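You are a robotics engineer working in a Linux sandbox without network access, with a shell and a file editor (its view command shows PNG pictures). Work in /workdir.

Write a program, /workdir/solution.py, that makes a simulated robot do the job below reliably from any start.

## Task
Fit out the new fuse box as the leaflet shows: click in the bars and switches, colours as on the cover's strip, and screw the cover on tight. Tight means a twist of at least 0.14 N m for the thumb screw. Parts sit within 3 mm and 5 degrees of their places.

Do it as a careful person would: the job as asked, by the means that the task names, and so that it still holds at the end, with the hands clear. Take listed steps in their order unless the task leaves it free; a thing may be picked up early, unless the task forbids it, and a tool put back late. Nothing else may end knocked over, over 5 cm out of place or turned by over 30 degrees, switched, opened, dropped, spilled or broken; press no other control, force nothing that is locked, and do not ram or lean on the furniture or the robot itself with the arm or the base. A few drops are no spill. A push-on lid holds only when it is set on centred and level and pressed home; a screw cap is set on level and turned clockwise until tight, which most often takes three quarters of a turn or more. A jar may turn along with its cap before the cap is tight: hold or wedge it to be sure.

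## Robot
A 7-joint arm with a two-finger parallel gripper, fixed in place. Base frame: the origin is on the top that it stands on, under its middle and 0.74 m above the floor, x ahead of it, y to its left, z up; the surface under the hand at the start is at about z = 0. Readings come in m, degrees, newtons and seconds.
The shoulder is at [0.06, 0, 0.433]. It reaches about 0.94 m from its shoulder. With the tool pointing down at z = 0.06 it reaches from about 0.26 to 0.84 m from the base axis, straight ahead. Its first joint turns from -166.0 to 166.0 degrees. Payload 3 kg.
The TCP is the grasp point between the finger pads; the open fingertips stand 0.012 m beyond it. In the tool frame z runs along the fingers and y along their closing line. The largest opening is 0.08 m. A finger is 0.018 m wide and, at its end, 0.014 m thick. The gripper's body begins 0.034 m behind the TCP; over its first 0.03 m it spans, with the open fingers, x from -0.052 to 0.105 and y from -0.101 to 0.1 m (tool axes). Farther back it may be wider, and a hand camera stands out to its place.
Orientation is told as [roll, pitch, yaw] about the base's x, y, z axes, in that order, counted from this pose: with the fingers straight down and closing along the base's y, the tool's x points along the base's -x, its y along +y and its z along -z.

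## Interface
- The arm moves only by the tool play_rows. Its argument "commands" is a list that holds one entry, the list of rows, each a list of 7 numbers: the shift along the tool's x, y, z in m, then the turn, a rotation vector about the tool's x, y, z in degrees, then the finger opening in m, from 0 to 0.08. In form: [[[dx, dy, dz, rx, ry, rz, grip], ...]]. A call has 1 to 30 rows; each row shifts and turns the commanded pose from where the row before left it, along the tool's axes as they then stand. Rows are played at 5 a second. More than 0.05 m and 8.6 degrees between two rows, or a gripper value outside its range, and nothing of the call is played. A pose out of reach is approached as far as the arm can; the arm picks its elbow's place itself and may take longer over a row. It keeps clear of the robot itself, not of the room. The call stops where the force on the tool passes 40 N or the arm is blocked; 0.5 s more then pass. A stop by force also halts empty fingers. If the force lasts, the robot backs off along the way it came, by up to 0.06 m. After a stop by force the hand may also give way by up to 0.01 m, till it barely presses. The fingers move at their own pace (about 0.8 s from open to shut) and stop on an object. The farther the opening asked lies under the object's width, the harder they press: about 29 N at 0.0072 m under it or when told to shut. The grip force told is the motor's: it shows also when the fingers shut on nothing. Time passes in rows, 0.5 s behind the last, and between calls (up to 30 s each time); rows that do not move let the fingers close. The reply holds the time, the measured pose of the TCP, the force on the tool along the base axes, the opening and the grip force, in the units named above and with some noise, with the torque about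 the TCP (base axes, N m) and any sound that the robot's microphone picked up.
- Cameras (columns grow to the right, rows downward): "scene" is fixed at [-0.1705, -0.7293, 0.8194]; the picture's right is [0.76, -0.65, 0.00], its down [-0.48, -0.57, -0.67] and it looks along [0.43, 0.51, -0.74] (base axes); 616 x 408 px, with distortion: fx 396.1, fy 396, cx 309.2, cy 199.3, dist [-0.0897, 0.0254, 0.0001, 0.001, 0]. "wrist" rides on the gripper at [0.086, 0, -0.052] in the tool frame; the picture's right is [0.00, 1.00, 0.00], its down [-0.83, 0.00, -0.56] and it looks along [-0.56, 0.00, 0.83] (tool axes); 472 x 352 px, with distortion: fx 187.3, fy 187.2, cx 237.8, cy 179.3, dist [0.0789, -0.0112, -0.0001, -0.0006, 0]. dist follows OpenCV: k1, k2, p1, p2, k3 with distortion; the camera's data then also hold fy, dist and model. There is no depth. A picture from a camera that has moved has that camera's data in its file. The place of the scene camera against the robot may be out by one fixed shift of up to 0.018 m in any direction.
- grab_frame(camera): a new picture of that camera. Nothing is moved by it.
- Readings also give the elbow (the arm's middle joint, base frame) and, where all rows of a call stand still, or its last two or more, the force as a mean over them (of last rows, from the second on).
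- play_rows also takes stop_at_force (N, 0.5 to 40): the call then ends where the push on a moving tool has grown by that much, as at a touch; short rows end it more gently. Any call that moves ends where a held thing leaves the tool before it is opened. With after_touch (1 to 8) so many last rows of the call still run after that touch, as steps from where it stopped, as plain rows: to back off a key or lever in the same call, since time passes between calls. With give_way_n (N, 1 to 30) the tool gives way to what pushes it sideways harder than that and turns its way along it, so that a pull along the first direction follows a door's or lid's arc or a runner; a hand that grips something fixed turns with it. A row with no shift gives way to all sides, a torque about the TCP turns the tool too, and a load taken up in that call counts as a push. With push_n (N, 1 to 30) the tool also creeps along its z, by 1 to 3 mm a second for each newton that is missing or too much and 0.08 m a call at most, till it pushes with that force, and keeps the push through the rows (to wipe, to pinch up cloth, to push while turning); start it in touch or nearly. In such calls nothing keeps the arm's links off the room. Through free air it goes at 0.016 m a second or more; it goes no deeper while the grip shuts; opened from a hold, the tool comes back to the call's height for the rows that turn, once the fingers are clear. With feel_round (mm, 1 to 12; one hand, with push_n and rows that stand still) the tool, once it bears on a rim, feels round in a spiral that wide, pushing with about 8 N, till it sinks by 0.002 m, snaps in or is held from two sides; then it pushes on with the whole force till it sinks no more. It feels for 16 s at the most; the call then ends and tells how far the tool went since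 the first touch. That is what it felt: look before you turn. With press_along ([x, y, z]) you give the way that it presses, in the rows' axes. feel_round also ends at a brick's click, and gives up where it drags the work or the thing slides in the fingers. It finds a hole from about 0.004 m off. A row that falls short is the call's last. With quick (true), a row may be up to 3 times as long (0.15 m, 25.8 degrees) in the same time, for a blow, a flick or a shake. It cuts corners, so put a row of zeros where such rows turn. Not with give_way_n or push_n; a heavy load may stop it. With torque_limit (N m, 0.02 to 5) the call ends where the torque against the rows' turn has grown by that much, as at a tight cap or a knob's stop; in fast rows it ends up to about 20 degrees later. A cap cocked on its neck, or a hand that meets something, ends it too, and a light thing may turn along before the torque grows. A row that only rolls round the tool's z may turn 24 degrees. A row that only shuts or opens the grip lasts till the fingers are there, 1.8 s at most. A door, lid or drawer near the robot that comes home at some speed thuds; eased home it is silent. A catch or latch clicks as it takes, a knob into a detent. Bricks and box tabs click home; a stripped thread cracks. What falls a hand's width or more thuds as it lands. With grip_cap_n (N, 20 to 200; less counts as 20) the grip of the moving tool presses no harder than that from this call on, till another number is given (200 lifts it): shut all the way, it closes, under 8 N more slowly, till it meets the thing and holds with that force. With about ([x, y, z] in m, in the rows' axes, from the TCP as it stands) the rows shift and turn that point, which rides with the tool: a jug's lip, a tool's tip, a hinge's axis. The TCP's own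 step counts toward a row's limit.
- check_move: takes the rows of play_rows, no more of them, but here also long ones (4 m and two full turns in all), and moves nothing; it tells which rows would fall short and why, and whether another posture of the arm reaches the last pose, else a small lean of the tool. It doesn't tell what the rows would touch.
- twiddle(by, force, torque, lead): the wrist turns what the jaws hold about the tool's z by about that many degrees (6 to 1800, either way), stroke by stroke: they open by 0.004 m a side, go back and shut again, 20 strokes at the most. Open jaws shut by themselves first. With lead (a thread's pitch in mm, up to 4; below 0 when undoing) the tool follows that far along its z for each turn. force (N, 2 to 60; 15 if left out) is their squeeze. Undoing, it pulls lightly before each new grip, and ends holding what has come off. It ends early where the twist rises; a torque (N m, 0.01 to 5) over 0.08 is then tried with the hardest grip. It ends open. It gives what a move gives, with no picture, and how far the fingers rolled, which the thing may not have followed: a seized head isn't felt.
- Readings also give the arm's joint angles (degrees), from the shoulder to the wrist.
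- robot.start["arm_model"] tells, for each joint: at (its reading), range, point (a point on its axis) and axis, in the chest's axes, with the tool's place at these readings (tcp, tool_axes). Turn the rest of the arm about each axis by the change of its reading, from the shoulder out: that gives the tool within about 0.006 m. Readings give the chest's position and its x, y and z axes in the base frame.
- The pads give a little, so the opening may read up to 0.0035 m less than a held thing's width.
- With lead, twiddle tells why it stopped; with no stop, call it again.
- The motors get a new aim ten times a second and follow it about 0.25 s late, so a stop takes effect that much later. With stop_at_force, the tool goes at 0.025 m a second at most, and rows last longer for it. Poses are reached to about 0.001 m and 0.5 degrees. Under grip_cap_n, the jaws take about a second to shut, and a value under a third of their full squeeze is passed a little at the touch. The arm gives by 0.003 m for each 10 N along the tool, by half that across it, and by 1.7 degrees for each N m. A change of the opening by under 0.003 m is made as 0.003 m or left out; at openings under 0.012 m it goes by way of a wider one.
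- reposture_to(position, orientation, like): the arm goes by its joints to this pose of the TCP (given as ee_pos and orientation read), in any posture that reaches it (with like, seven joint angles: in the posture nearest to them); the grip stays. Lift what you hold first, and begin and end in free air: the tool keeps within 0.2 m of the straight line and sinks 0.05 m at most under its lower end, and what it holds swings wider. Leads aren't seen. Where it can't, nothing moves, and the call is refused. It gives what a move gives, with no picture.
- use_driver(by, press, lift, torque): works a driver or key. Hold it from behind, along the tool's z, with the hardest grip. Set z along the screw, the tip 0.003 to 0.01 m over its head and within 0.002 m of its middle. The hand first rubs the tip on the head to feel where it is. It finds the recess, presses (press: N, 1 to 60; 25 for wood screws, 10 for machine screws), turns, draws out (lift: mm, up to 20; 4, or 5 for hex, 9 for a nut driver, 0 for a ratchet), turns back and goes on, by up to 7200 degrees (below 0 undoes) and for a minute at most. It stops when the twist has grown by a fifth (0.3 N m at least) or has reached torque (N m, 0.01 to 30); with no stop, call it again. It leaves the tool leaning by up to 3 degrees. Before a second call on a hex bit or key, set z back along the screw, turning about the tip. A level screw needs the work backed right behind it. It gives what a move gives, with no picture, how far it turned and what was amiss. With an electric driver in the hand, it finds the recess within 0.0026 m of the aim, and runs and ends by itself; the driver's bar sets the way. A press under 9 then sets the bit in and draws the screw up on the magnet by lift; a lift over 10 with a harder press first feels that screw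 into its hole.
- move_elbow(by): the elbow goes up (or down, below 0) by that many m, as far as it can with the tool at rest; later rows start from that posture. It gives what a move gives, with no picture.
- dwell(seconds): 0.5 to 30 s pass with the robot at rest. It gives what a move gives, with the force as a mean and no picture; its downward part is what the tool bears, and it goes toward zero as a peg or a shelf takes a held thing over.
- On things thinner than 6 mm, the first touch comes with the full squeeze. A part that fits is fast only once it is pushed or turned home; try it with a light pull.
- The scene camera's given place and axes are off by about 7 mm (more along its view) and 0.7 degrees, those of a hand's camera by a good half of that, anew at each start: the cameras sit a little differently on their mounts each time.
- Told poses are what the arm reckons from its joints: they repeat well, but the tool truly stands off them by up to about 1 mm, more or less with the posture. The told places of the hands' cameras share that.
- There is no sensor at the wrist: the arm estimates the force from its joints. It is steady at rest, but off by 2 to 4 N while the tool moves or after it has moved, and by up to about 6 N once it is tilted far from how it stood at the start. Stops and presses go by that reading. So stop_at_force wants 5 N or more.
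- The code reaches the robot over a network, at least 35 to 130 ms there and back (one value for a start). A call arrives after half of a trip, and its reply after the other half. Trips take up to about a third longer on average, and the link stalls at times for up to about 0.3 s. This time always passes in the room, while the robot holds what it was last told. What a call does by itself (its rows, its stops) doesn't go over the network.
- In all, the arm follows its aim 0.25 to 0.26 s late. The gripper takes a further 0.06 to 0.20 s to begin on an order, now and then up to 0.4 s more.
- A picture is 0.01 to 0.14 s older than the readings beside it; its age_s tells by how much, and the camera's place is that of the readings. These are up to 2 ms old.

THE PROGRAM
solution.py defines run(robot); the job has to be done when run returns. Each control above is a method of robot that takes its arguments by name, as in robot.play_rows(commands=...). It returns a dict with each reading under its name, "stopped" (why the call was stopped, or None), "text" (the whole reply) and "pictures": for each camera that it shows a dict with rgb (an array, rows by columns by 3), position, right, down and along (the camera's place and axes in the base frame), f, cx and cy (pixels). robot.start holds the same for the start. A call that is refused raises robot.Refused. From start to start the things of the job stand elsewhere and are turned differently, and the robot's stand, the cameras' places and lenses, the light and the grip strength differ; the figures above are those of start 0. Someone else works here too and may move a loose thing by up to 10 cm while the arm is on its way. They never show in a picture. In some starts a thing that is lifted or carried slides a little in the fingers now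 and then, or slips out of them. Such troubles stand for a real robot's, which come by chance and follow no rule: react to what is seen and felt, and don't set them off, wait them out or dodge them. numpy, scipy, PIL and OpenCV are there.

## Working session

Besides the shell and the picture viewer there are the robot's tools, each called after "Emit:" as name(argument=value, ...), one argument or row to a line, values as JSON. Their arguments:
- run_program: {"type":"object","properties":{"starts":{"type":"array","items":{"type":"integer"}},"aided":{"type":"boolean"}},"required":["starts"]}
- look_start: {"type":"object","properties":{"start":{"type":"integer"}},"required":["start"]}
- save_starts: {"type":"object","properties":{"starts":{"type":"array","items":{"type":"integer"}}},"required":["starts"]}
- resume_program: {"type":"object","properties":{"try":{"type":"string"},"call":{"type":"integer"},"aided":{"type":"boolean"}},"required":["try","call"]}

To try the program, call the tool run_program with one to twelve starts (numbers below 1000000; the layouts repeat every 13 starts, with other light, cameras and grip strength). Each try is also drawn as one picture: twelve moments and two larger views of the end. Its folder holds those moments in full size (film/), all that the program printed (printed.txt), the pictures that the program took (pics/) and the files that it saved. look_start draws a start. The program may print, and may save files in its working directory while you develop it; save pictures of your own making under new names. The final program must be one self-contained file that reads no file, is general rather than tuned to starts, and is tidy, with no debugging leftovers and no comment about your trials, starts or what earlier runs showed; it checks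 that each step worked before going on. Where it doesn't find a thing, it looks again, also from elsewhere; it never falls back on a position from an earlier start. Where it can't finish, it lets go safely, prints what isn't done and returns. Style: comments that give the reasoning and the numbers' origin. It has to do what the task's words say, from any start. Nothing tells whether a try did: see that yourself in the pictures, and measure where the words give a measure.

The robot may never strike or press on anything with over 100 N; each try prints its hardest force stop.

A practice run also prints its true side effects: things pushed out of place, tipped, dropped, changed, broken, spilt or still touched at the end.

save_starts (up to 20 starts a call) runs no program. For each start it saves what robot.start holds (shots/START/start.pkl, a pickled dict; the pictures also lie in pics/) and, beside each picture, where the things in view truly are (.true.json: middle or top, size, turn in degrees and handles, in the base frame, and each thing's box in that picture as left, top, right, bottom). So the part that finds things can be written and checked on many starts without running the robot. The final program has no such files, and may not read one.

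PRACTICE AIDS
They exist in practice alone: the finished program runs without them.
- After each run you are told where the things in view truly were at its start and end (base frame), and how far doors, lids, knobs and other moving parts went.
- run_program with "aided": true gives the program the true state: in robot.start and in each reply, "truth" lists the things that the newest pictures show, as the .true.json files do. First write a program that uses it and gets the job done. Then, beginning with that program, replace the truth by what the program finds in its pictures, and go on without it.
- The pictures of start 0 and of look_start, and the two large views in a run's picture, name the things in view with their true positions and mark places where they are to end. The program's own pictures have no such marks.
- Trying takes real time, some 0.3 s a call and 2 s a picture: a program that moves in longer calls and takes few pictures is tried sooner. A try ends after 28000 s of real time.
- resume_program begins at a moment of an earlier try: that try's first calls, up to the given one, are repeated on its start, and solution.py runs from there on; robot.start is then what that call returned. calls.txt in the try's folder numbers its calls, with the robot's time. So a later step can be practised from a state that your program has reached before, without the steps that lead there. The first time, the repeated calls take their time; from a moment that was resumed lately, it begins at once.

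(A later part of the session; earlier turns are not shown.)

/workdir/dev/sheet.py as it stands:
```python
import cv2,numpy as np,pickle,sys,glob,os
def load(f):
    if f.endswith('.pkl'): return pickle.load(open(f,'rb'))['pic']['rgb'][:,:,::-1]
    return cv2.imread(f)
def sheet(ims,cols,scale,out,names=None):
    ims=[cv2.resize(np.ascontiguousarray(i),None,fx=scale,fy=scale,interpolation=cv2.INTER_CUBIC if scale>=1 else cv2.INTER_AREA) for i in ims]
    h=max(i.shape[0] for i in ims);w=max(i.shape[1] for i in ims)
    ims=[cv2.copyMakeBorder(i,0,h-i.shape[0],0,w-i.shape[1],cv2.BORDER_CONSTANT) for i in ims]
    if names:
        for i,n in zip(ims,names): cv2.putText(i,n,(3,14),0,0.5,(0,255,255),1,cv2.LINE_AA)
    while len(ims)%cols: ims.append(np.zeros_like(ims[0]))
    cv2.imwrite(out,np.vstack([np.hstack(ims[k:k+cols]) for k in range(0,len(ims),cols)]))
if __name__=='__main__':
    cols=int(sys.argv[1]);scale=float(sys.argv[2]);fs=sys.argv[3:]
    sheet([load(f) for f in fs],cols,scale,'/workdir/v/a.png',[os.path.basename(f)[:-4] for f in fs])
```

```bash
cd /workdir; cat src/h_job.py
```

```text
# ------------------------------------------------------------------ the job

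# Heights in the box: a screw's tip when it rests on the thread, and the TCP that holds its knob all the way down.
SCREW_REST, KNOB_Z = 68.5, 98.0
# The task asks for 0.14 N m; the rest is a margin for the arm's estimate.
TIGHT = .2, .16


class Job(Worker):
    """The leaflet's steps."""

    def __init__(self, robot):
        super().__init__(robot)
        self.slots, self.done, self.strokes = [], [], collections.Counter()

    def persist(self, action, tries=14):
        """Repeat an action until it reports success; each trouble leaves the hand empty and clear."""
        reason = 'it did not come out right'
        for _ in range(tries):
            try:
                self.let_go()
                for thing in self.bench.things:
                    if thing.lost:
                        self.find_again(thing)
                if action():
                    return
            except Trouble as trouble:
                reason = str(trouble)
        raise Trouble(reason)

    def one(self, name):
        self.complete([name])
        if not self.bench.named(name):
            raise Trouble(f'the {name} is nowhere to be seen')
        return self.bench.named(name)[0]

    # ---------------------------------------------------------- getting ready

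    def read_cover(self):
        cover = self.one('cover')
        # Two sides, since glare can wash the colours out.
        photos = [photo for spin in (0, 90) if (photo := self.look_at(carry(cover.pose, (0, STRIP_Y, COVER_TOP)), spin, 220))]
        cover.lost = not (photos and self.bench.refresh(cover, photos))
        self.slots = None if cover.lost else read_strip(cover, photos, self.bench.but(cover))
        return bool(self.slots)

    def make_way(self, thing, seat, keep_out=(), insist=True):
        """Move a part out of keep_out, to where it can be picked up for its seat."""
        bench = self.bench
        loose = [other for other in bench.named(*BAR_SEATS, NARROW, WIDE) if other is not thing and not other.lost]
        fixed = bench.but(thing, *loose)
        if thing.name == 'cover':
            return self.shift_cover(thing, seat, keep_out, fixed, loose)
        if self.set_aside(thing, seat, keep_out):
            return None
        # A part that is hemmed in needs its neighbours moved first.
        for (grip, *_), _ in carries(thing, seat, fixed, keep_out, self.table, bench.tall) if insist else ():
            space = hand(thing.pose @ grip.pose @ grip.skew, grip.opening)
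            for other in loose:
                if room(space, [other]) < 6:
                    self.make_way(other, bench.box.pose @ usual_seat(other), [*keep_out, *space], False)
            return self.make_way(thing, seat, keep_out, False)
        thing.lost, thing.snags = True, []
        raise Trouble(f'there is no way to move the {thing.name} to a free spot')

    def shift_cover(self, cover, seat, keep_out, fixed, loose):
        """Slide the cover to where its handle is within reach; failing that, to where it can be carried off."""
        def merit(grips):
            def rate(pose):
                moved = cover.at(pose)
                return max(leeway(moved, grip, fixed) for grip in grips) if room([moved], keep_out, 16) > 15 else 0
            return rate

        handles = [grip for grip in fitting_grips(cover) if seat_leeway(cover, grip, seat, self.bench.tall) > 0]
        sides = [grip for grip in pinches(cover, 3) if abs(grip.pose[0, 3]) < 100]
        if not (handles and self.slide(cover, merit(handles), fixed, loose, keep_out) or self.set_aside(cover, seat, keep_out)
                or self.slide(cover, merit(sides), fixed, loose, keep_out)):
            raise Trouble('there is no room to move the cover')

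    def slide(self, thing, merit, fixed, loose, keep_out=()):
        for legs, in_the_way in slides(thing, merit, fixed, loose, self.table):
            path = sweep(thing, legs)
            goal = (path[-1] if thing.name == 'box' else keep_out[-1] if keep_out else self.bench.box).pose
            for other in in_the_way:
                if room([other], path, 13) < 12:
                    self.make_way(other, goal @ usual_seat(other), [*path, *keep_out])
            ends = thing.middle + np.cumsum(legs, 0)
            for end in ends:
                self.drag(thing, (end - thing.middle) * (1, 1, 0))
            return True
        return False

    def place_box(self):
        """Close to its base the arm can't hold its fingers straight down, so the box may have to be drawn out."""
        bench = self.bench
        merit, loose = box_merit(bench.box.pose, bench.tall), bench.named(*BAR_SEATS, NARROW, WIDE, 'cover')
        if merit < 7 and self.slide(bench.box, lambda pose: box_merit(pose, bench.tall) - max(merit + 4, 0),
                                    bench.but(bench.box, *loose), loose):
            return False
        if merit < 0:
            raise Trouble('there is no room to slide the box')
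        return True

    # ---------------------------------------------------------- fitting

    def fetch(self, things, seat, suits=lambda thing: True):
        """Pick up the handiest of these parts. False if one had to be moved first."""
        bench = self.bench
        place = bench.box.pose @ seat
        model = MODELS[things[0].name]
        if max(seat_leeway(model, grip, place, bench.tall) for grip in fitting_grips(model)) < 0:
            self.place_box()
            return False
        options = [(direct_grips(thing, place, bench.but(thing), bench.tall), thing) for thing in things]
        grips, thing = max(options, key=lambda pair: (pair[0][0][0] if pair[0] else 0) - gap(pair[1], bench.box, 900) / 100)
        if self.grasp(thing, (grip for _, grip in grips), lambda grip: [raised(thing.pose @ grip.pose, grip.width, thing.at(inverse(grip.pose)))],
                      lambda: suits(thing)):
            return True
        self.make_way(thing, place)
        return False

    def tool_for(self, seat, x=0.0, y=0.0, z=0.0):
        """The tool's pose that has the held part this far from its seat."""
        return self.bench.box.pose @ shift(x, y, z) @ seat @ self.grip.pose

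    def measure(self):
        """Measure the held part and the box in one photo, so that the camera's own errors cancel."""
        photo, box = self.photo(), self.bench.box
        self.measure_hold(photo)
        if not self.bench.refresh(box, [photo]):
            box.lost = True
            self.rise()
            self.find_again(box)
            return False
        return True

    def bring(self, seat, x, z):
        """Carry the held part over the box and lower it to x and z from its seat."""
        def as_planned():
            return (self.measure() and apart(near, self.tool_for(seat, x, z=z))[1] < 12
                    and room(hand(self.tool_for(seat), self.grip.width), [self.bench.box], 1) > .3)

        for _ in range(4):
            near = self.tool_for(seat, x, z=z)
            if not self.travel(raised(near, self.grip.width, self.load), then=[self.tool_for(seat)]):
                break
            if as_planned():
                near = self.tool_for(seat, x, z=z)
                self.move(raised(near, self.grip.width, self.load))
                if self.feel_to(near) and as_planned():
                    return
        raise Trouble(f'the {self.held.name} does not get to its place')

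    def push_home(self, forces, **options):
        """Press with growing force until the part clicks."""
        heard = ''
        for force in forces:
            self.arm.press(force, **options)
            options, heard = {}, self.arm.heard
            if 'snap' in heard:
                break
        # The arm bends a little under the load, so a part may slip home only as that ends.
        self.arm.press(2, 3)
        self.check_hold()
        return 'snap' in heard + self.arm.heard

    def leave(self, seat):
        thing = self.held
        self.bench.join(thing, seat)
        self.release(FITTING[thing.name][2])

    def fit_bar(self, name):
        seat = bar_seat(name)
        if not self.fetch([self.one(name)], seat):
            return False
        # The clips stand 6 mm over the floor and leave 0.6 mm all round.
        for _ in range(3):
            self.bring(seat, 0, 8)
            self.move(self.tool_for(seat, z=7))
            self.arm.settle(self.tool_for(seat, z=7))
            if self.push_home((8, 18, 26, 30), feel_round=2):
                self.leave(seat)
                return True
        raise Trouble(f'the {name} does not click in')

    def switches_for(self, slot):
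        """The loose switches of a slot's colour; all are matched to all open slots at once."""
        loose, slots = self.bench.named(NARROW, WIDE), [other for other in self.slots if other not in self.done]
        costs = [[hue_cost(thing.colours, colour) + 9 * ((thing.name == WIDE) != (modules == 2)) for colour, modules, _ in slots]
                 for thing in loose]
        return [loose[a] for a, b in zip(*linear_sum_assignment(np.reshape(costs, (-1, len(slots)))))
                if slots[b][0] == slot[0] and costs[a][b] < 9]

    def fit_switch(self, slot):
        colour, _, x = slot
        if not self.switches_for(slot):
            self.complete([NARROW, WIDE])
        if not self.switches_for(slot):
            raise Trouble(f'no {colour} switch is to be seen')
        seat = shift(x, 0, ON_RAIL)
        if not self.fetch(self.switches_for(slot), seat, lambda thing: thing in self.switches_for(slot)):
            return False
        # Each switch comes down 2 mm clear of the last and moves up to it just over the rail; the last one does so
        # over the rail's end stop, which stands 18 mm above the seat. The row has 0.3 mm of play per switch.
        height = 22 if x < -90 else 9
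        for extra in (.2, -.7, 1):
            self.bring(seat, -2, 23)
            self.feel_to(self.tool_for(seat, -2, z=height))
            self.move(self.tool_for(seat, extra, z=height), 1.0)
            self.feel_to(self.tool_for(seat, extra, z=7))
            if self.push_home((10, 18, 26, 30, 30)):
                self.leave(seat)
                self.done.append(slot)
                return True
        raise Trouble(f'the {colour} switch does not click in')

    def fit_cover(self):
        seat = shift(z=RIM)
        if not self.fetch([self.one('cover')], seat):
            return False
        # The window meets the switches' noses 16 mm over the seat, with 1 mm of play all round.
        self.bring(seat, 0, 21)
        for x, y in ((0, 0), (0, 1), (0, -1), (1, 0), (-1, 0)):
            self.move(self.tool_for(seat, x, y, 19))
            self.arm.settle(self.tool_for(seat, x, y, 19))
            self.feel_to(self.tool_for(seat, x, y, -1))
            if self.held.pose[2, 3] < RIM + 3:
                self.leave(seat)
                return True
        raise Trouble('the cover does not go down')

    def screw_tool(self, x):
        """Where each stroke on a screw begins. The fingers clear the switches only within 30 degrees of the box's y axis."""
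        box = self.bench.box.pose
        yaw = max((0, 180), key=lambda yaw: min(ease(box @ tool_pose(x, 0, z, yaw + end)) for end in (-30, 30) for z in (KNOB_Z, 150)))
        return box @ tool_pose(x, 0, KNOB_Z, yaw + 30)

    def fit_screw(self, x):
        bench, seat = self.bench, shift(x, 0, SCREW_REST)
        if not self.fetch(bench.named(SCREW), seat):
            return False

        def merit(seat):
            placed = self.held.at(bench.box.pose @ seat)
            return (min(leeway(placed, self.grip._replace(opening=FITTING[SCREW][2]), [bench.box, *bench.tall]), 10)
                    - abs(to_polar(self.tool_for(seat))[5] - to_polar(self.screw_tool(x))[5]) / 100)

        seat = max((seat @ turn(z=yaw) for yaw in range(0, 360, 15)), key=merit)
        for _ in range(3):
            self.bring(seat, 0, 15)
            self.move(self.tool_for(seat, z=13))
            self.arm.settle(self.tool_for(seat, z=13))
            self.arm.press(5, feel_round=3)
            self.check_hold()
            # The tip goes 10 mm down through the cover before it meets the thread.
            if self.held.pose[2, 3] < SCREW_REST + 4:
                self.leave(seat)
                return True
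        raise Trouble('the screw does not go into its hole')

    def tighten(self, x):
        arm, box = self.arm, self.bench.box
        if not self.travel(raised(self.screw_tool(x), 32), 32):
            raise Trouble('the screw is out of reach')
        box.lost = not self.bench.refresh(box, [self.photo()])
        if box.lost or not (self.move(raised(self.screw_tool(x), 32)) and self.feel_to(self.screw_tool(x))):
            return False
        # Six turns of 0.8 mm bring a screw home. Most of that needs no feel, and plain rows are quicker.
        while self.strokes[x] < 27:
            self.strokes[x] += 3
            arm.spin(60, 3)
            arm.go(self.screw_tool(x))
        tight = slipped = 0
        for _ in range(40):
            # The fingers slip at about 0.22 N m, weak ones sooner; then less is asked.
            arm.twiddle(by=60, force=40, torque=TIGHT[slipped > 1], lead=.8)
            if arm.width < 27:
                raise Trouble('the screw is not between the fingers')
            reached = 'torque asked' in str(arm.reply['stopped'])
            tight, slipped = tight + reached, slipped + (not reached and arm.reply.get('strokes', 1) > 1)
            # The arm's estimate of the twist is rough, so it has to show twice.
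            if tight > 1:
                return True
            arm.go(self.screw_tool(x))
        raise Trouble('the screw does not get tight')

    def steps(self):
        yield 'finding the kit', self.survey
        yield 'reading the cover', self.read_cover
        yield 'bringing the box within reach', self.place_box
        for name in BAR_SEATS:
            yield f'the {name}', functools.partial(self.fit_bar, name)
        # The leaflet has the wide switches first, then the row from their end on.
        for slot in sorted(self.slots, key=lambda slot: (-slot[1], -slot[2])):
            yield f'the {slot[0]} switch', functools.partial(self.fit_switch, slot)
        yield 'the cover', self.fit_cover
        for x in (-POST_X, POST_X):
            yield 'a thumb screw', functools.partial(self.fit_screw, x)
            yield 'tightening a thumb screw', functools.partial(self.tighten, x)


def run(robot):
    job = Job(robot)
    try:
        for step, action in job.steps():
            job.persist(action)
    except Trouble as trouble:
        print(f'Not done: {step} and all after it, because {trouble}.')
    with contextlib.suppress(Trouble):
        job.let_go()
```

```bash
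cd /workdir; cat dev/lg dev/lh; cat dev/hook.py; cat dev/drops.py; cat dev/cases.py; cat dev/lib.py
```

```text
#!/bin/bash
# lg RUN [width] : compact log
f=$(ls -d /workdir/runs/$1*/ | head -1)log.txt
grep -v ' photo$\|complete \[[a-z ]*\]$' $f | sed -E 's/ +/ /g; s/\[ /[/g; s/-0\. /0 /g; s/\. / /g; s/stopped in row [0-9]+: //; s/; the commanded pose is now.* (HEARD|orient)/ \1/; s/play_ro //; s/stop_at_force/saf/; s/the force on the tool changed by as much as was asked.*/touch/' | cut -c1-${2:-170}
#!/bin/bash
# lh RUN from to [width]: compact slice
/workdir/dev/lg $1 400 | awk -v a=$2 -v b=$3 '$1>=a && $1<=b' | grep -v "refresh box [TN].*moved \[-\?0[ .][-0-9. ]*\]\|> {'push_n'.*w [0-9.]* $\|push_home\|^ *[0-9]* [a-z ]*@\|refresh .* True.*moved \[-\?[012][ .]" | sed -E 's/hold (True|False) \[([0-9.]+),[^]]*\]/hold \1 \2/; s/orientation.*torque: \[[^]]*\]//; s/\(([0-9.]+), [0-9]+\)/\1/g; s/\[(fingers|box)@.*//; s/([0-9])\.[0-9]([], ])/\1\2/g' | uniq -f1 | cut -c1-${4:-170}

# ================= development hook =================
import pickle,time,traceback,sys
np.set_printoptions(precision=1,suppress=True,linewidth=200)
_LOG=open('log.txt','w');_D=[0];_X=[0];_N=[0];_P=[0];_J=[None];_T0=time.process_time()
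def log(*a): print(f'{_N[0]:4d} '+' '*_D[0],*a,file=_LOG,flush=True)
def _f(x):
    if isinstance(x,Thing): return f'{x.name}@{twist(x.pose).round(1)}'
    if isinstance(x,np.ndarray): return str(twist(x).round(1)) if x.shape==(4,4) else str(x.round(1))
    if isinstance(x,(list,tuple)): return '['+','.join(_f(v) for v in x[:3])+']'
    if isinstance(x,float): return f'{x:.2f}'
    return '' if callable(x) or hasattr(x,'__next__') or isinstance(x,(Photo,dict)) else str(x)
def _wrap(cls,name,after=None):
    f=getattr(cls,name)
    def g(self,*a,**k):
        log(name,*map(_f,a));_D[0]+=1
        try:
            r=f(self,*a,**k)
            if after: after(self,r,*a)
            return r
        except Trouble as t:
            if not hasattr(t,'told'): t.told=1;log('TROUBLE',t)
            raise
        finally: _D[0]-=1
    setattr(cls,name,g)
def _state(job):
    return dict(things=[(t.name,t.shape.prisms,t.pose,t.colours,t.lost) for t in job.bench.things],wanted=job.bench.wanted,fix=job.eye.fix,mount=job.eye.mount,
      table=job.table and (job.table.grid,job.table.mask),slots=job.slots,done=job.done,call=_N[0],aim=job.arm.aim,pose=job.arm.pose,grip=job.arm.grip,
      held=job.held and job.bench.things.index(job.held),hold=job.grip and tuple(job.grip))
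def _restore(job,s):
    job.bench.things=[]
    for n,p,T,c,l in s['things']:
        t=Thing(n,Shape(p),T);t.colours,t.lost=c,l;job.bench.things.append(t)
    back=next((l.pose for l in job.bench.named('leaflet')),job.bench.box.pose@shift(y=220));job.bench.fixtures=[STAND,Thing('wall',WALL,upright(*back[:2,3],yaw_of(back)))]
    job.bench.wanted=s['wanted'];job.eye.fix=s['fix'];job.eye.mount=s['mount'];job.eye.calibrated=True;job.slots=s['slots'];job.done=s['done']
    job.table=Table.__new__(Table);job.table.grid,job.table.mask=s['table'];job.arm.grip=s['grip']
    job.held=None if s['held'] is None else job.bench.things[s['held']];job.grip=s['hold'] and Grip(*s['hold'])
class _Spy:
    def __init__(s,r): s.r=r;s.start=r.start;s.Refused=r.Refused
    def __getattr__(s,n):
        def g(**k):
            try: r=getattr(s.r,n)(**k)
            except s.Refused as e: log('REFUSED',n,str(e)[:200]);raise
            _N[0]+=1
            if n=='reposture_to' and not r['stopped']: log('untwist',_J[0].arm.reply['joint angles'],'->',r['joint angles']);return r
            o={a:b for a,b in k.items() if a not in('commands','press_along')}
            if n=='grab_frame':
                _P[0]+=1
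                if _J[0].table: pickle.dump(dict(pic=dict(r['pictures']['wrist']),pose=_J[0].arm.pose,width=_J[0].arm.width,state={**_state(_J[0]),'table':None,'things':[(*t[:3],[],t[4]) for t in _state(_J[0])['things']]}),open(f'p{_N[0]:04d}.pkl','wb'))
                else: pickle.dump(dict(pic=dict(r['pictures']['wrist']),pose=_J[0].arm.pose,width=_J[0].arm.width),open(f'p{_N[0]:04d}.pkl','wb'))
                log('photo')
            elif n=='check_move':
                if 'fall short' in r['text']: log('CHECK',r['text'][:260].replace('\n',' '))
            elif o or r['stopped'] or r.get('heard') or n!='play_rows':
                log('>',n[:7],o,np.array(r['ee_pos'])*1000,'F',r['ft_force'],'w',round(r['width']*1000,1),'STOP '+str(r['stopped'])[:110] if r['stopped'] else '','HEARD '+str(r['heard']) if r.get('heard') else '',' | '.join(l for l in r['text'].split('\n') if not l.startswith(('joint','mean f','stops so','clock','ee_pos','ft_force','width','elbow','chest','heard','stopped','grasp_f'))) if n in('twiddle','reposture_to') or 'feel_round' in k or 'torque_limit' in k else '')
            return r
        return g
def _things(job,*_):
    log('fix',_f(job.eye.fix),'cpu',round(time.process_time()-_T0))
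    for t in job.bench.things: log(_f(t),min(('blue','black','green','yellow','orange','red','purple'),key=lambda c:hue_cost(t.colours,c)) if t.colours else '')
_wrap(Job,'survey',_things)
for _n in 'shift_cover complete set_aside drag put_down make_way fit_bar fit_switch fit_cover bring fit_screw'.split():
    if hasattr(Job,_n): _wrap(Job,_n)
_wrap(Job,'find_again',lambda j,r,t:log('found',_f(t)))
_wrap(Job,'read_cover',lambda j,r:log(j.slots and [s[0] for s in j.slots]))
_wrap(Job,'place_box',lambda j,r:log('merit',round(box_merit(j.bench.box.pose,j.bench.tall)),_f(j.bench.box)))
_wrap(Job,'grasp',lambda j,r,*a:log('NO REACH') if not r else log('grip',_f(j.grip.pose@FINGERS_DOWN),'w',round(j.arm.width,1),'q',j.arm.reply['joint angles']))
_wrap(Job,'push_home',lambda j,r,*a:log('clicked' if r else 'NO CLICK',_f(inverse(j.bench.box.pose)@j.held.pose)))
_wrap(Job,'tighten',lambda j,r,*a:(j.rise(),j.photo(),log('tight',r,j.arm.reply['joint angles'])))
_fit=fit;_last=[]
def fit(things,*a,**k):
    r=_fit(things,*a,**k);_last.append((round(float(r[0][0]),2),int(r[1][0])));return r
_refresh=Bench.refresh
def _r(self,t,ph):
    T=t.pose;_last.clear();r=_refresh(self,t,ph);d=apart(T,t.pose)
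    if r is False or d[0]>2 or d[1]>2 or t.name=='box': log('refresh',t.name,r,_last,'moved',twist(inverse(T)@t.pose).round(1))
    return r
Bench.refresh=_r
_mh=Job.measure_hold
def _m(self,ph):
    T=self.grip.pose;_last.clear();r=_mh(self,ph);log('hold',r,[s for s,_ in _last][:8],_f(self.grip.pose@FINGERS_DOWN));return r
Job.measure_hold=_m
_play=Arm.play
def _p(self,poses,**o):
    r=_play(self,poses,**o)
    if not r and not self.reply['stopped'] and 'push_n' not in o: log('SHORT',_f(poses[-1]),_f(self.pose),self.reply['joint angles'],self.reply['text'][:200].replace('\n',' '))
    return r
Arm.play=_p
_persist=Job.persist;_K=[-1]
def _ps(self,action,*a):
    _K[0]+=1;pickle.dump(_state(self),open(f's{_K[0]:02d}.pkl','wb'));log('=== step',_K[0],'clock',self.arm.reply['clock'],'cpu',round(time.process_time()-_T0))
    if _K[0]>STOP_AFTER: raise Trouble('dev stop')
    if _K[0]>=SKIP_TO: _persist(self,action,*a)
Job.persist=_ps
_init=Job.__init__
def _i(self,robot):
    _init(self,robot);_J[0]=self
    if STATE: s=pickle.loads(STATE);_restore(self,s);_N[0]=s['call']+_X[0]
Job.__init__=_i
_run=run
def run(robot):
    spy=_Spy(robot)
    if STATE:
        Job.survey=lambda s:True
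        if 'wrist' not in robot.start.get('pictures',{}): spy.start={**robot.start,'pictures':robot.grab_frame(camera='wrist')['pictures']};_X[0]=1
    try: _run(spy)
    except Exception: log(traceback.format_exc());print(traceback.format_exc()[-600:])
    log('END photos',_P[0],'cpu',round(time.process_time()-_T0),'clock',_J[0].arm.reply['clock'])

# ---- forced drops (dev) ----
import glob,random
_RNG=random.Random(DROP_SEED);_ARM=[None]
_g0=Job.grasp
def _g1(self,thing,*a,**k):
    _ARM[0]=None;r=_g0(self,thing,*a,**k)
    if r and thing.name not in('box','cover') and thing.name.split()[-1] in DROP_KINDS and _RNG.random()<(DROP_P if not getattr(thing,'dropped',0) else .1):
        _ARM[0]=3 if _RNG.random()<DROP_EARLY else _RNG.randint(4,DROP_LATE)
    return r
Job.grasp=_g1
_ga=_Spy.__getattr__
def _gb(s,n):
    f=_ga(s,n);j=_J[0]
    if n!='play_rows' or not j or not j.held or _ARM[0] is None: return f
    def g(**k):
        rows=k['commands'][0]
        if len(k)>1: _ARM[0]=None;return f(**k)
        if _ARM[0]>=len(rows) and j.arm.pose[2,3]<300 and not(len(rows)>2 and rows[-1][2]>.004): _ARM[0]-=len(rows);return f(**k)
        r=max(0,min(_ARM[0],len(rows)-3)-1);_ARM[0]=None;w=min(.08,j.arm.width/1000+.014);j.held.dropped=1
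        rows=[x[:6]+[w if i>=r else x[6]] for i,x in enumerate(rows[:r+3])]+[[0]*6+[w]]*2+[[0]*7]*5
        rep=dict(f(commands=[rows[:30]]));rep['stopped']='dropped';log('DROP',j.held.name,np.array(rep['ee_pos'])*1000,'box frame',carry(inverse(j.bench.box.pose),np.array(rep['ee_pos'])*1000));_LAST[0]=(j.held,np.array(rep['ee_pos'])*1000);return rep
    return g
_Spy.__getattr__=_gb
_LAST=[None]
_pp=Job.persist
def _pq(self,action,*a):
    nm=getattr(getattr(action,'func',action),'__name__','')
    if nm in SKIP_STEPS: return
    try: _pp(self,action,*a)
    except Trouble as t:
        log('GAVE UP',t);print('gave up',_N[0],t);_ARM[0]=None
        if self.held: self.release(self.grip.opening)
        if _LAST[0]:
            th,at=_LAST[0];at=at*(1,1,0)+(0,0,30)
            for spin in (0,60,150):
                with contextlib.suppress(Trouble): self.look_at(at,spin,240)
            log('TRUTH',[(x['name'],x.get('centre'),x.get('yaw'),x.get('tilt'),x.get('foot_top_z')) for x in _TRUTH[0] if x['name'].split()[-1][-4:]==th.name[-4:] or th.name==WIDE and x['name'] in('mains isolator','trip unit')])
            if th in self.bench.things: self.bench.things.remove(th);self.bench.wanted[th.name]-=1
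            _LAST[0]=None
        if nm=='fit_switch': self.done.append(action.args[0])
        if nm=='fit_screw' or any(t.lost for t in self.bench.things): raise
Job.persist=_pq
_TRUTH=[[]]
_ph=Job.photo
def _ph2(self):
    r=self.arm.robot.grab_frame(camera='wrist');_TRUTH[0]=r.get('truth') or []
    if isinstance(_TRUTH[0],dict): _TRUTH[0]=_TRUTH[0].get('things') or _TRUTH[0].get('wrist') or []
    return Photo(r['pictures']['wrist'],self.eye,self.arm.pose[:3,3],self.arm.width)
Job.photo=_ph2
_sv=Job.survey
def _sv2(self):
    for f in sorted(glob.glob('/workdir/runs/0[2-9][0-9]_*/s00.pkl'))[::-1]:
        s0=pickle.load(open(f,'rb'))
        if np.abs(s0['mount']-self.eye.mount).max()<1e-6 and glob.glob(f[:-7]+'s02.pkl') and f[-20:]!='' and pickle.load(open(f[:-7]+'s01.pkl','rb'))['call']>20:
            s=pickle.load(open(f[:-7]+'s01.pkl','rb'));_restore(self,s);log('cached',f);_RNG.seed(f[-12:]+str(DROP_SEED));return True
    return _sv(self)
Job.survey=_sv2
from lib import *
def st(run,c):
    run=glob.glob(f'/workdir/runs/{run if "_" in run else "029_start"+run}')[0]
    f=min(glob.glob(run+'/p[0-9]*.pkl'),key=lambda f:abs(int(f[-8:-4])-c));ph,b=state(f)
    back=next((l.pose for l in b.named('leaflet')),b.box.pose@shift(y=220));b.fixtures=[STAND,Thing('wall',WALL,upright(*back[:2,3],yaw_of(back)))]
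    return ph,b
def photos_of(run,a,z,eye):
    run=glob.glob(f'/workdir/runs/{run if "_" in run else "029_start"+run}')[0]
    return load([f for f in sorted(glob.glob(run+'/p[0-9]*.pkl')) if a<=int(f[-8:-4])<=z],eye)
# run, first call, last call, rough truth
CASES=[('43',247,330,(347,113,31)),('43',1057,1084,(508,-222,9)),('44',371,440,(310,-265,25)),('44',1685,1728,(405,-348,21)),('46',451,544,(318,-6,31)),('44',1055,1135,(410,-140,8))]
"""offline helpers: exec the sources, load saved photos and truth"""
import glob,pickle,json,sys,time,os
_src=''.join(open(f).read() for f in sorted(glob.glob('/workdir/src/[a-z]_*.py')))
open('/tmp/sol_dev.py','w').write(_src)
exec(compile(_src,'/tmp/sol_dev.py','exec'))
np.set_printoptions(precision=2,suppress=True,linewidth=170)
MOUNT=np.eye(4);MOUNT[:3,:3]=Rotation.from_matrix(np.array([[0,1,0],[-.827,0,-.5622],[-.5622,0,.827]]).T).as_matrix();MOUNT[:3,3]=86.5,0,-52
def load(files,eye=None):
    out=[]
    for f in files:
        d=pickle.load(open(f,'rb'))
        if 'pose' not in d:
            d['pose']=shift(*np.array(d['ee'])*1000);d['pose'][:3,:3]=Rotation.from_euler('xyz',d['ori'],degrees=True).as_matrix();d['pose']=d['pose']@FINGERS_DOWN;d['width']*=1000
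        if eye is None: eye=Eye(inverse(d['pose'])@camera_pose(d['pic']))
        p=Photo(d['pic'],eye,d['pose'][:3,3],d['width']);p.name=f.split('/')[-1][:-4];p.d=d;out.append(p)
    return out
def truth(n):
    out=[]
    for t in json.load(open(f'/workdir/shots/{n%13}/pics/000_scene.true.json'))['things']:
        T=upright(t['centre'][0]*1000,t['centre'][1]*1000,t['yaw']);nm=t['name']
        if nm=='back box': out.append(Thing('box',box_shape(),T))
        elif nm=='front cover': out.append(Thing('cover',cover_shape(),T))
        elif nm=='busbar': out.append(Thing(nm,busbar_shape(),T))
        elif nm.endswith(' bar'): out.append(Thing(nm,bar_shape(BAR_SEATS[nm][3]),T))
        elif nm=='thumb screw':
            if not any(o.name==RACK for o in out): out+= [Thing(RACK,rack_shape(),T@shift(25)),Thing(SCREW,screw_shape(),T@shift(0,0,8)),Thing(SCREW,screw_shape(),T@shift(50,0,8))]
        elif nm=='screw rack': pass
        else:
            c={'mains':'red','trip':'purple'}.get(nm.split()[0],nm.split()[0])
            out.append(MODELS[WIDE if c in('red','purple') else NARROW].at(T));out[-1].colour=c
    return out
def draw(photo,things,sc=3,crop=None,at=None,others=()):
    im=cv2.resize(np.ascontiguousarray((photo.image[:,:,::-1]*215).clip(0,255).astype(np.uint8)),None,fx=sc,fy=sc,interpolation=cv2.INTER_CUBIC)
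    for t in things:
        o=Outline(photo,t,[x for x in (*things,*others) if x is not t],spacing=2)
        if not len(o.points): continue
        o.match(2);uv=photo.project(carry(t.pose,o.points))
        for q,s,f,off in zip((uv+.5)*sc-.5,o.strong,o.found,o.offsets):
            cv2.circle(im,(int(q[0]*8),int(q[1]*8)),7,((0,255,0) if f and abs(off)<1 else (0,0,255)) if s else (255,200,0),-1,cv2.LINE_AA,3)
    if crop:
        c=photo.project(things[0].middle if at is None else np.array(at,float))*sc; im=cv2.getRectSubPix(im,(crop,crop) if np.isscalar(crop) else crop,(float(c[0]),float(c[1])))
    return im
from sheet import sheet
def show(ims,cols,scale=1,names=None): sheet(ims,cols,scale,'/workdir/v/a.png',names)
def pv(T): return np.r_[T[:3,3],yaw_of(T)].round(2)
def edge_report(thing,photos,others=(),least=12,thr=.25):
    sh=thing.shape;eid=np.cumsum(np.r_[0,np.diff(sh.ranks)!=1]);key={tuple(p.round(3))+tuple(t.round(2)):e for p,t,e in zip(sh.points,sh.tangents,eid)}
    rows={};bias=[]
    for ph in photos:
        o=Outline(ph,thing,others,spacing=2)
        if not len(o.points): continue
        o.match(3);m,a,_=o.equations()
        for i in np.nonzero(o.weights>.15)[0]:
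            rows.setdefault(key[tuple(o.points[i].round(3))+tuple(o.tangents[i].round(2))],[]).append((*a[i,:3],m[i],o.strong[i]))
            if o.strong[i]: bias.append(m[i]*np.sign(o.change[i].sum()))
    print('bias toward dark px',np.median(bias).round(3))
    for e,r in rows.items():
        r=np.array(r)
        if len(r)<least: continue
        d=np.zeros(3)
        for _ in range(8):
            w=1/(1+((r[:,3]+r[:,:3]@d)/.3)**2);d=-np.linalg.solve(r[:,:3].T@(r[:,:3]*w[:,None])+np.eye(3)*.3,r[:,:3].T@(w*r[:,3]))
        P=sh.points[eid==e]
        if np.linalg.norm(d)>thr: print(P.mean(0),'t',sh.tangents[eid==e][0].round(0),'n',len(r),'S' if r[:,4].mean()>.5 else '-','move',d,'fit',w.mean().round(2))
def state(f):
    """photo + bench as the program had them when it took that photo"""
    d=pickle.load(open(f,'rb'));s=d['state'];eye=Eye(s['mount']);eye.fix=s['fix'];eye.calibrated=True
    ph=load([f],eye)[0];b=Bench()
    for n,p,T,c,l in s['things']:
        t=Thing(n,Shape(p),T);t.lost=l;b.things.append(t)
    b.held=None if s['held'] is None else b.things[s['held']];b.grip=s['hold'] and Grip(*s['hold'])
    return ph,b
def shapefit(build,par,obs,sig=1.0,radii=(4,3,3,2,2,2)):
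    """obs: [thing, photos, others, slack(6, own axes)]; par: dict"""
    names=list(par);p0=np.array([par[k] for k in names],float);p=p0.copy();n=len(p);homes=[o[0].pose for o in obs];st=np.zeros((len(obs),6))
    for rad in radii:
        sh=build(**dict(zip(names,p)));D=[]
        for k in range(n):
            q=p.copy();q[k]+=1e-4;s2=build(**dict(zip(names,q)))
            if len(s2.points)!=len(sh.points): q[k]-=2e-4;s2=build(**dict(zip(names,q)))
            D.append((s2.points-sh.points)/(q[k]-p[k]))
        D=np.stack(D,-1);key={tuple(a.round(4))+tuple(t.round(2)):i for i,(a,t) in enumerate(zip(sh.points,sh.tangents))}
        rows=[];W=[];M=[];hit=[]
        for j,(t,phs,oth,slack) in enumerate(obs):
            t.shape=sh;h=[]
            for ph in phs:
                o=Outline(ph,t,oth,spacing=2)
                if not len(o.points): continue
                o.match(rad);m,a,_=o.equations();idx=[key[tuple(a_.round(4))+tuple(t_.round(2))] for a_,t_ in zip(o.points,o.tangents)]
                R=np.zeros((len(m),n+6*len(obs)));R[:,:n]=np.einsum('ij,ijk->ik',a[:,:3],D[idx]);R[:,n+6*j:n+6*j+6]=a
                rows.append(R);W.append(o.weights);M.append(m);h+=list((o.found&(abs(o.offsets)<1))[o.strong])
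            hit.append(np.mean(h) if h else 0)
        R=np.concatenate(rows);W=np.concatenate(W);M=np.concatenate(M);K=np.r_[np.full(n,1/sig**2),np.concatenate([1/np.array(o[3],float)**2 for o in obs])];x0=np.r_[p-p0,st.ravel()];d=np.zeros(len(K))
        for _ in range(5):
            w=W/(1+((M+R@d)/max(.4,rad/4))**2);A=R.T@(R*w[:,None])+np.diag(K);d=-np.linalg.solve(A,R.T@(w*M)+K*x0)
        p+=d[:n];st+=d[n:].reshape(-1,6)
        for o,hm,s in zip(obs,homes,st): o[0].pose=hm@untwist(s)
    sd=np.sqrt(np.diag(np.linalg.inv(A)));shapefit.p=p
    print(' '.join(f'{k}={v:.2f}({s:.2f})' for k,v,s in zip(names,p,sd)));print('hit',np.round(hit,2));return st
def sstate(f):
    s=pickle.load(open(f,'rb'));tb=Table.__new__(Table);tb.grid,tb.mask=s['table'];b=Bench()
    for n,p,T,c,l in s['things']:
        t=Thing(n,Shape(p),T);t.lost=l;t.colours=c;b.things.append(t)
    return b,tb
```

```bash
cd /workdir; ls runs; for d in runs/027_start*; do echo "== $d"; grep -h -i "trouble\|Not done\|Error" $d/printed.txt | cut -c1-130 | uniq | head -6; done
```

```text
002_start2
003_start1
004_start1
005_start11
006_start11
007_start1
008_start11
009_start11
010_start13
010_start14
010_start15
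010_start16
010_start17
010_start18
010_start19
010_start20
010_start21
010_start22
010_start23
010_start24
011_start11
012_start11
013_start11
014_start11
015_start12
015_start2
016_start2
017_start12
018_start12
019_start12
020_start12
021_start13
021_start14
021_start15
021_start25
022_start15
022_start25
023_start15
024_start15
025_start26
025_start27
025_start28
025_start29
025_start30
025_start31
025_start32
025_start33
025_start34
025_start35
025_start36
025_start37
026_start2
027_start38
027_start39
027_start40
027_start41
027_start42
027_start43
027_start44
027_start45
027_start46
027_start47
027_start48
027_start49
028_start0
029_start40
029_start43
029_start44
029_start46
== runs/027_start38
== runs/027_start39
Not done: the purple switch and all after it, because there is no way to move the wide switch to a free spot.
== runs/027_start40
== runs/027_start41
== runs/027_start42
Not done: the black switch and all after it, because there is no way to move the breaker to a free spot.
== runs/027_start43
== runs/027_start44
== runs/027_start45
Not done: the orange switch and all after it, because the fingers met something on the way down to the breaker.
== runs/027_start46
== runs/027_start47
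== runs/027_start48
== runs/027_start49
Not done: bringing the box within reach and all after it, because there is no way to move the busbar to a free spot.
```

```bash
cd /workdir; for d in runs/027_start*; do echo "== $d"; grep -h -i "trouble\|Not done\|Error\|END ph" $d/log.txt | sed -E 's/ +/ /g' | cut -c1-110 | uniq -f1 | head -9; done; ls runs/027_start39 | head -5; ls runs/027_start39 | grep -v pkl; du -sh runs; df -h /workdir | tail -1
```

```text
== runs/027_start38
 0 END photos 0 cpu 0 clock 0.0
== runs/027_start39
 305 TROUBLE the neutral bar is not in the fingers
 466 TROUBLE the wide switch is not in the fingers
 562 TROUBLE there is no way to move the wide switch to a free spot
 569 END photos 79 cpu 280 clock 1060.7
== runs/027_start40
 122 TROUBLE the fingers met something on the way down to the cover
 126 TROUBLE the cover is not as it seemed
 755 END photos 92 cpu 245 clock 1582.9
== runs/027_start41
 0 END photos 0 cpu 0 clock 0.0
== runs/027_start42
 57 TROUBLE the arm was stopped on its way
 469 TROUBLE there is no way to move the breaker to a free spot
 477 END photos 70 cpu 220 clock 877.2
== runs/027_start43
 686 END photos 80 cpu 215 clock 1402.3
== runs/027_start44
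 784 END photos 94 cpu 267 clock 1640.0
== runs/027_start45
 106 TROUBLE the wide switch is not in the fingers
 119 TROUBLE the fingers met something on the way down to the wide switch
 123 TROUBLE the wide switch is not as it seemed
 529 TROUBLE the breaker is not in the fingers
 563 TROUBLE the fingers met something on the way down to the breaker
 594 END photos 82 cpu 267 clock 1016.8
== runs/027_start46
 728 END photos 88 cpu 240 clock 1560.6
== runs/027_start47
 699 END photos 83 cpu 238 clock 1505.4
== runs/027_start48
 316 TROUBLE the busbar is not in the fingers
 623 TROUBLE the cover is not in the fingers
 814 END photos 99 cpu 241 clock 1679.5
== runs/027_start49
 138 TROUBLE the busbar is not in the fingers
 200 TROUBLE there is no way to move the busbar to a free spot
 205 END photos 36 cpu 228 clock 424.3
calls.txt
film
film.png
log.txt
p0003.pkl
calls.txt
film
film.png
log.txt
pics
printed.txt
solution.py
3.5G	runs
/dev/vda        252G  4.9G   77G   7% /
```

```bash
cd /workdir; ls -t dev | head -12; cat dev/t45.py; echo ------; cat dev/t44.py; echo -----; cat dev/mov.py; echo ----; cat dev/ideal.py
```

```text
t45.py
cases.py
t44.py
mov.py
drops.py
mk.py
hook.py
e_.py
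t43.py
t42.py
t41.py
ideal.py
from cases import *
ph,b=st('43',1057);t=[t for t in b.things if t.lost][0];oth=b.but(t)
for tum in [np.eye(4),*TUMBLES[t.name]]:
    m=resting(t,tum);t0=time.time();F=Finder(m,[ph],oth);pk=F.search(t.middle*(1,1,0),170)[:3];print('t',round(time.time()-t0,2))
    for s,p in pk:
        th=m.at(p);r=fit([th],[ph],oth,radii=(4,3,4,3,2,2));print(round(s,2),th.middle,r,[(o.name,round(gap(th,o),1)) for o in oth if gap(th,o)<3],in_view(th,[ph],oth))
------
from lib import *
import re,kin
rows=[]
for f in sorted(glob.glob('/workdir/runs/02[5-9]_*/log.txt')):
    for l in open(f):
        m=re.search(r' grip .* q (\[.*\])',l) or re.search(r'SHORT \[.*?\] \[.*?\] (\[.*?\])',l)
        if m:
            q=np.array(eval(m.group(1)));T=kin.fk(q);p=to_polar(T)
            if abs(p[3])>8 or abs(p[4])>25 or abs(q[4])>40: rows.append((round(p[3]),round(p[4]),round(elbow_and_wrist(T)[1]),round(p[1]),'q3',round(q[2]),'q5',round(q[4]),'q6',round(q[5]),'q7+spin',round(q[6]+p[5]),f[14:25],l.split()[0],'SHORT' in l))
last=None
for r in sorted(rows,key=lambda r:r[2]):
    if r[:4]!=last: print(*r)
    last=r[:4]
-----
"""mov.py RUN:call[r] ... overlays from several runs"""
from lib import *
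ims=[];nm=[]
for a in sys.argv[1:]:
    r,c=a.split(':');run=glob.glob(f'/workdir/runs/{r if "_" in r else "029_start"+r}')[0];raw=c.endswith('r');c=int(c.rstrip('r'))
    f=min(glob.glob(run+'/p[0-9]*.pkl'),key=lambda f:abs(int(f[-8:-4])-c));ph,b=state(f)
    th=[t for t in b.things if not t.lost and t.name!='leaflet' and ph.inside(ph.project(carry(t.pose,t.shape.points[::20]))).any()]
    ims.append(draw(ph,[] if raw else th,sc=2 if len(sys.argv)<4 else 1.25));nm.append(r[-2:]+':'+f[-8:-4])
show(ims,2 if len(ims)<5 else 3,1,nm)
----
"""ideal-world recovery test: ideal.py first_seed count [kinds]"""
from lib import *
import lib
from map import topmap
class FakeArm:
    def __init__(s): s.aim=s.pose=tool_pose(420,0,250,0);s.grip=s.width=0.;s.job=None;s.want=0
    def play(s,poses,**o):
        ok=all(ease(p)>-6 for p in poses);s.aim=s.pose=poses[-1];s.width=s.grip or s.want
        return ok
    def can(s,poses): return all(ease(p)>-1 for p in poses)
    def go(s,goal,step=45,**o): return s.play(straight(s.aim,goal))
    def untwist(s): pass
    def open(s,o): s.grip=s.width=float(o);return True
class Ideal(Job):
    def __init__(s,bench,table):
        s.arm,s.bench,s.table=FakeArm(),bench,table;s.held=s.grip=None;s.slots,s.done=[],[];s.log=[]
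    def photo(s): return None
    def holds(s,g): return True
    def measure_hold(s,p): return True
    def check_round(s,t,p): pass
    def find_again(s,t):
        if t.lost and s.log[-2:]==['lost']*2: raise Fatal('stuck')
        if t.lost: s.log.append('lost')
        t.lost=False
        if t.name==SCREW and abs(t.pose[2,2]-math.cos(math.radians(115)))<.02: t.pose=shift(*t.middle[:2])@settled(t).pose
    def put_down(s,placed):
        t=s.held;r=Job.put_down(s,placed);s.log.append(f'{t.name[:4]}>{twist(placed.pose).round(0)}' if r else 'noput')
        if r: s.find_again(t)
        return r
    def drag(s,t,leg): s.log.append(f'drag {t.name}');Job.drag(s,t,leg)
class Fatal(Exception): pass
RUNS=[r for r in sorted(glob.glob('/workdir/runs/02[57]_*')) if len(glob.glob(r+'/s*.pkl'))>18]
def add_wall(b):
    back=next((l.pose for l in b.named('leaflet')),b.box.pose@shift(y=220))
    b.fixtures=[STAND,Thing('wall',WALL,upright(*back[:2,3],yaw_of(back)))]
def case(seed,kinds=None):
    g=np.random.default_rng(seed);run=RUNS[g.integers(len(RUNS))]
    kind=g.choice(kinds or ['bar','bar','busbar','wide','narrow','narrow','narrow','screw'])
    step={'bar':g.integers(3,5),'busbar':5,'wide':g.integers(6,8),'narrow':g.integers(8,16),'screw':g.choice([17,19]),'cover':16}[kind]
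    b,tb=sstate(run+f'/s{step:02d}.pkl');add_wall(b)
    names={'bar':[BARS[step-3]] if step<5 else [],'busbar':['busbar'],'wide':[WIDE],'narrow':[NARROW],'screw':[SCREW],'cover':['cover']}[kind]
    c=b.named(*names);t=c[g.integers(len(c))]
    for _ in range(500):
        a,e=to_polar(shift(*t.middle)@FINGERS_DOWN),to_polar(shift(*b.box.middle)@FINGERS_DOWN)
        f=g.choice([0,g.random()]);az=np.radians(a[0]+(e[0]-a[0])*f);r=np.clip(a[1],420,720)*(1-f)+np.clip(e[1],420,720)*f if f else a[1]
        xy=SHOULDER[:2]+r*np.array([np.cos(az),np.sin(az)])+g.normal(0,g.choice([20,20,70]),2)
        tum=[np.eye(4)]*(kind!='screw')+TUMBLES.get(t.name,[]);tum=tum[g.integers(len(tum))]
        new=upright(*xy,g.uniform(0,360) if kind!='cover' else yaw_of(t.pose)+g.normal(0,15))@resting(t,tum).pose
        m=t.at(new)
        if room([m],b.but(t),3)>.5 and not any(overlap(m,o) for o in b.but(t)) and tb.bears(m) and not any(carry(inverse(l.pose),m.middle)[2]<0 and abs(carry(inverse(l.pose),m.middle)[0])<210 for l in b.named('leaflet')): break
    t.pose=new
    seat=shift(g.choice([-133,133]),0,SCREW_REST) if kind=='screw' else shift(z=RIM) if kind=='cover' else shift(g.uniform(-99,90),0,ON_RAIL) if kind in('wide','narrow') else bar_seat(t.name)
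    return run,b,tb,t,seat
def attempt(seed,kinds=None):
    run,b,tb,t,seat=case(seed,kinds);j=Ideal(b,tb);p0=twist(t.pose).round(0);t0=time.process_time();ok='ok'
    try: j.persist(lambda:j.fetch([t],seat))
    except (Trouble,Fatal) as e: ok='FAIL '+str(e)
    return ok,f'{seed} {run[-2:]} {t.name} {p0} cpu {time.process_time()-t0:.0f} {ok} '+' '.join(j.log),len(j.log)
if __name__=='__main__':
    a,n=int(sys.argv[1]),int(sys.argv[2]);bad=0
    for seed in range(a,a+n):
        ok,line,k=attempt(seed,sys.argv[3:] or None);bad+=ok!='ok'
        if ok!='ok' or k>3: print(line[:230],flush=True)
    print('failed',bad,'of',n)
```

```bash
cd /workdir; export OMP_NUM_THREADS=1; python dev/mov.py 43:247r 43:1057r 44:371r 44:1685r 46:451r 44:3001r
```

```text
(no output)
```

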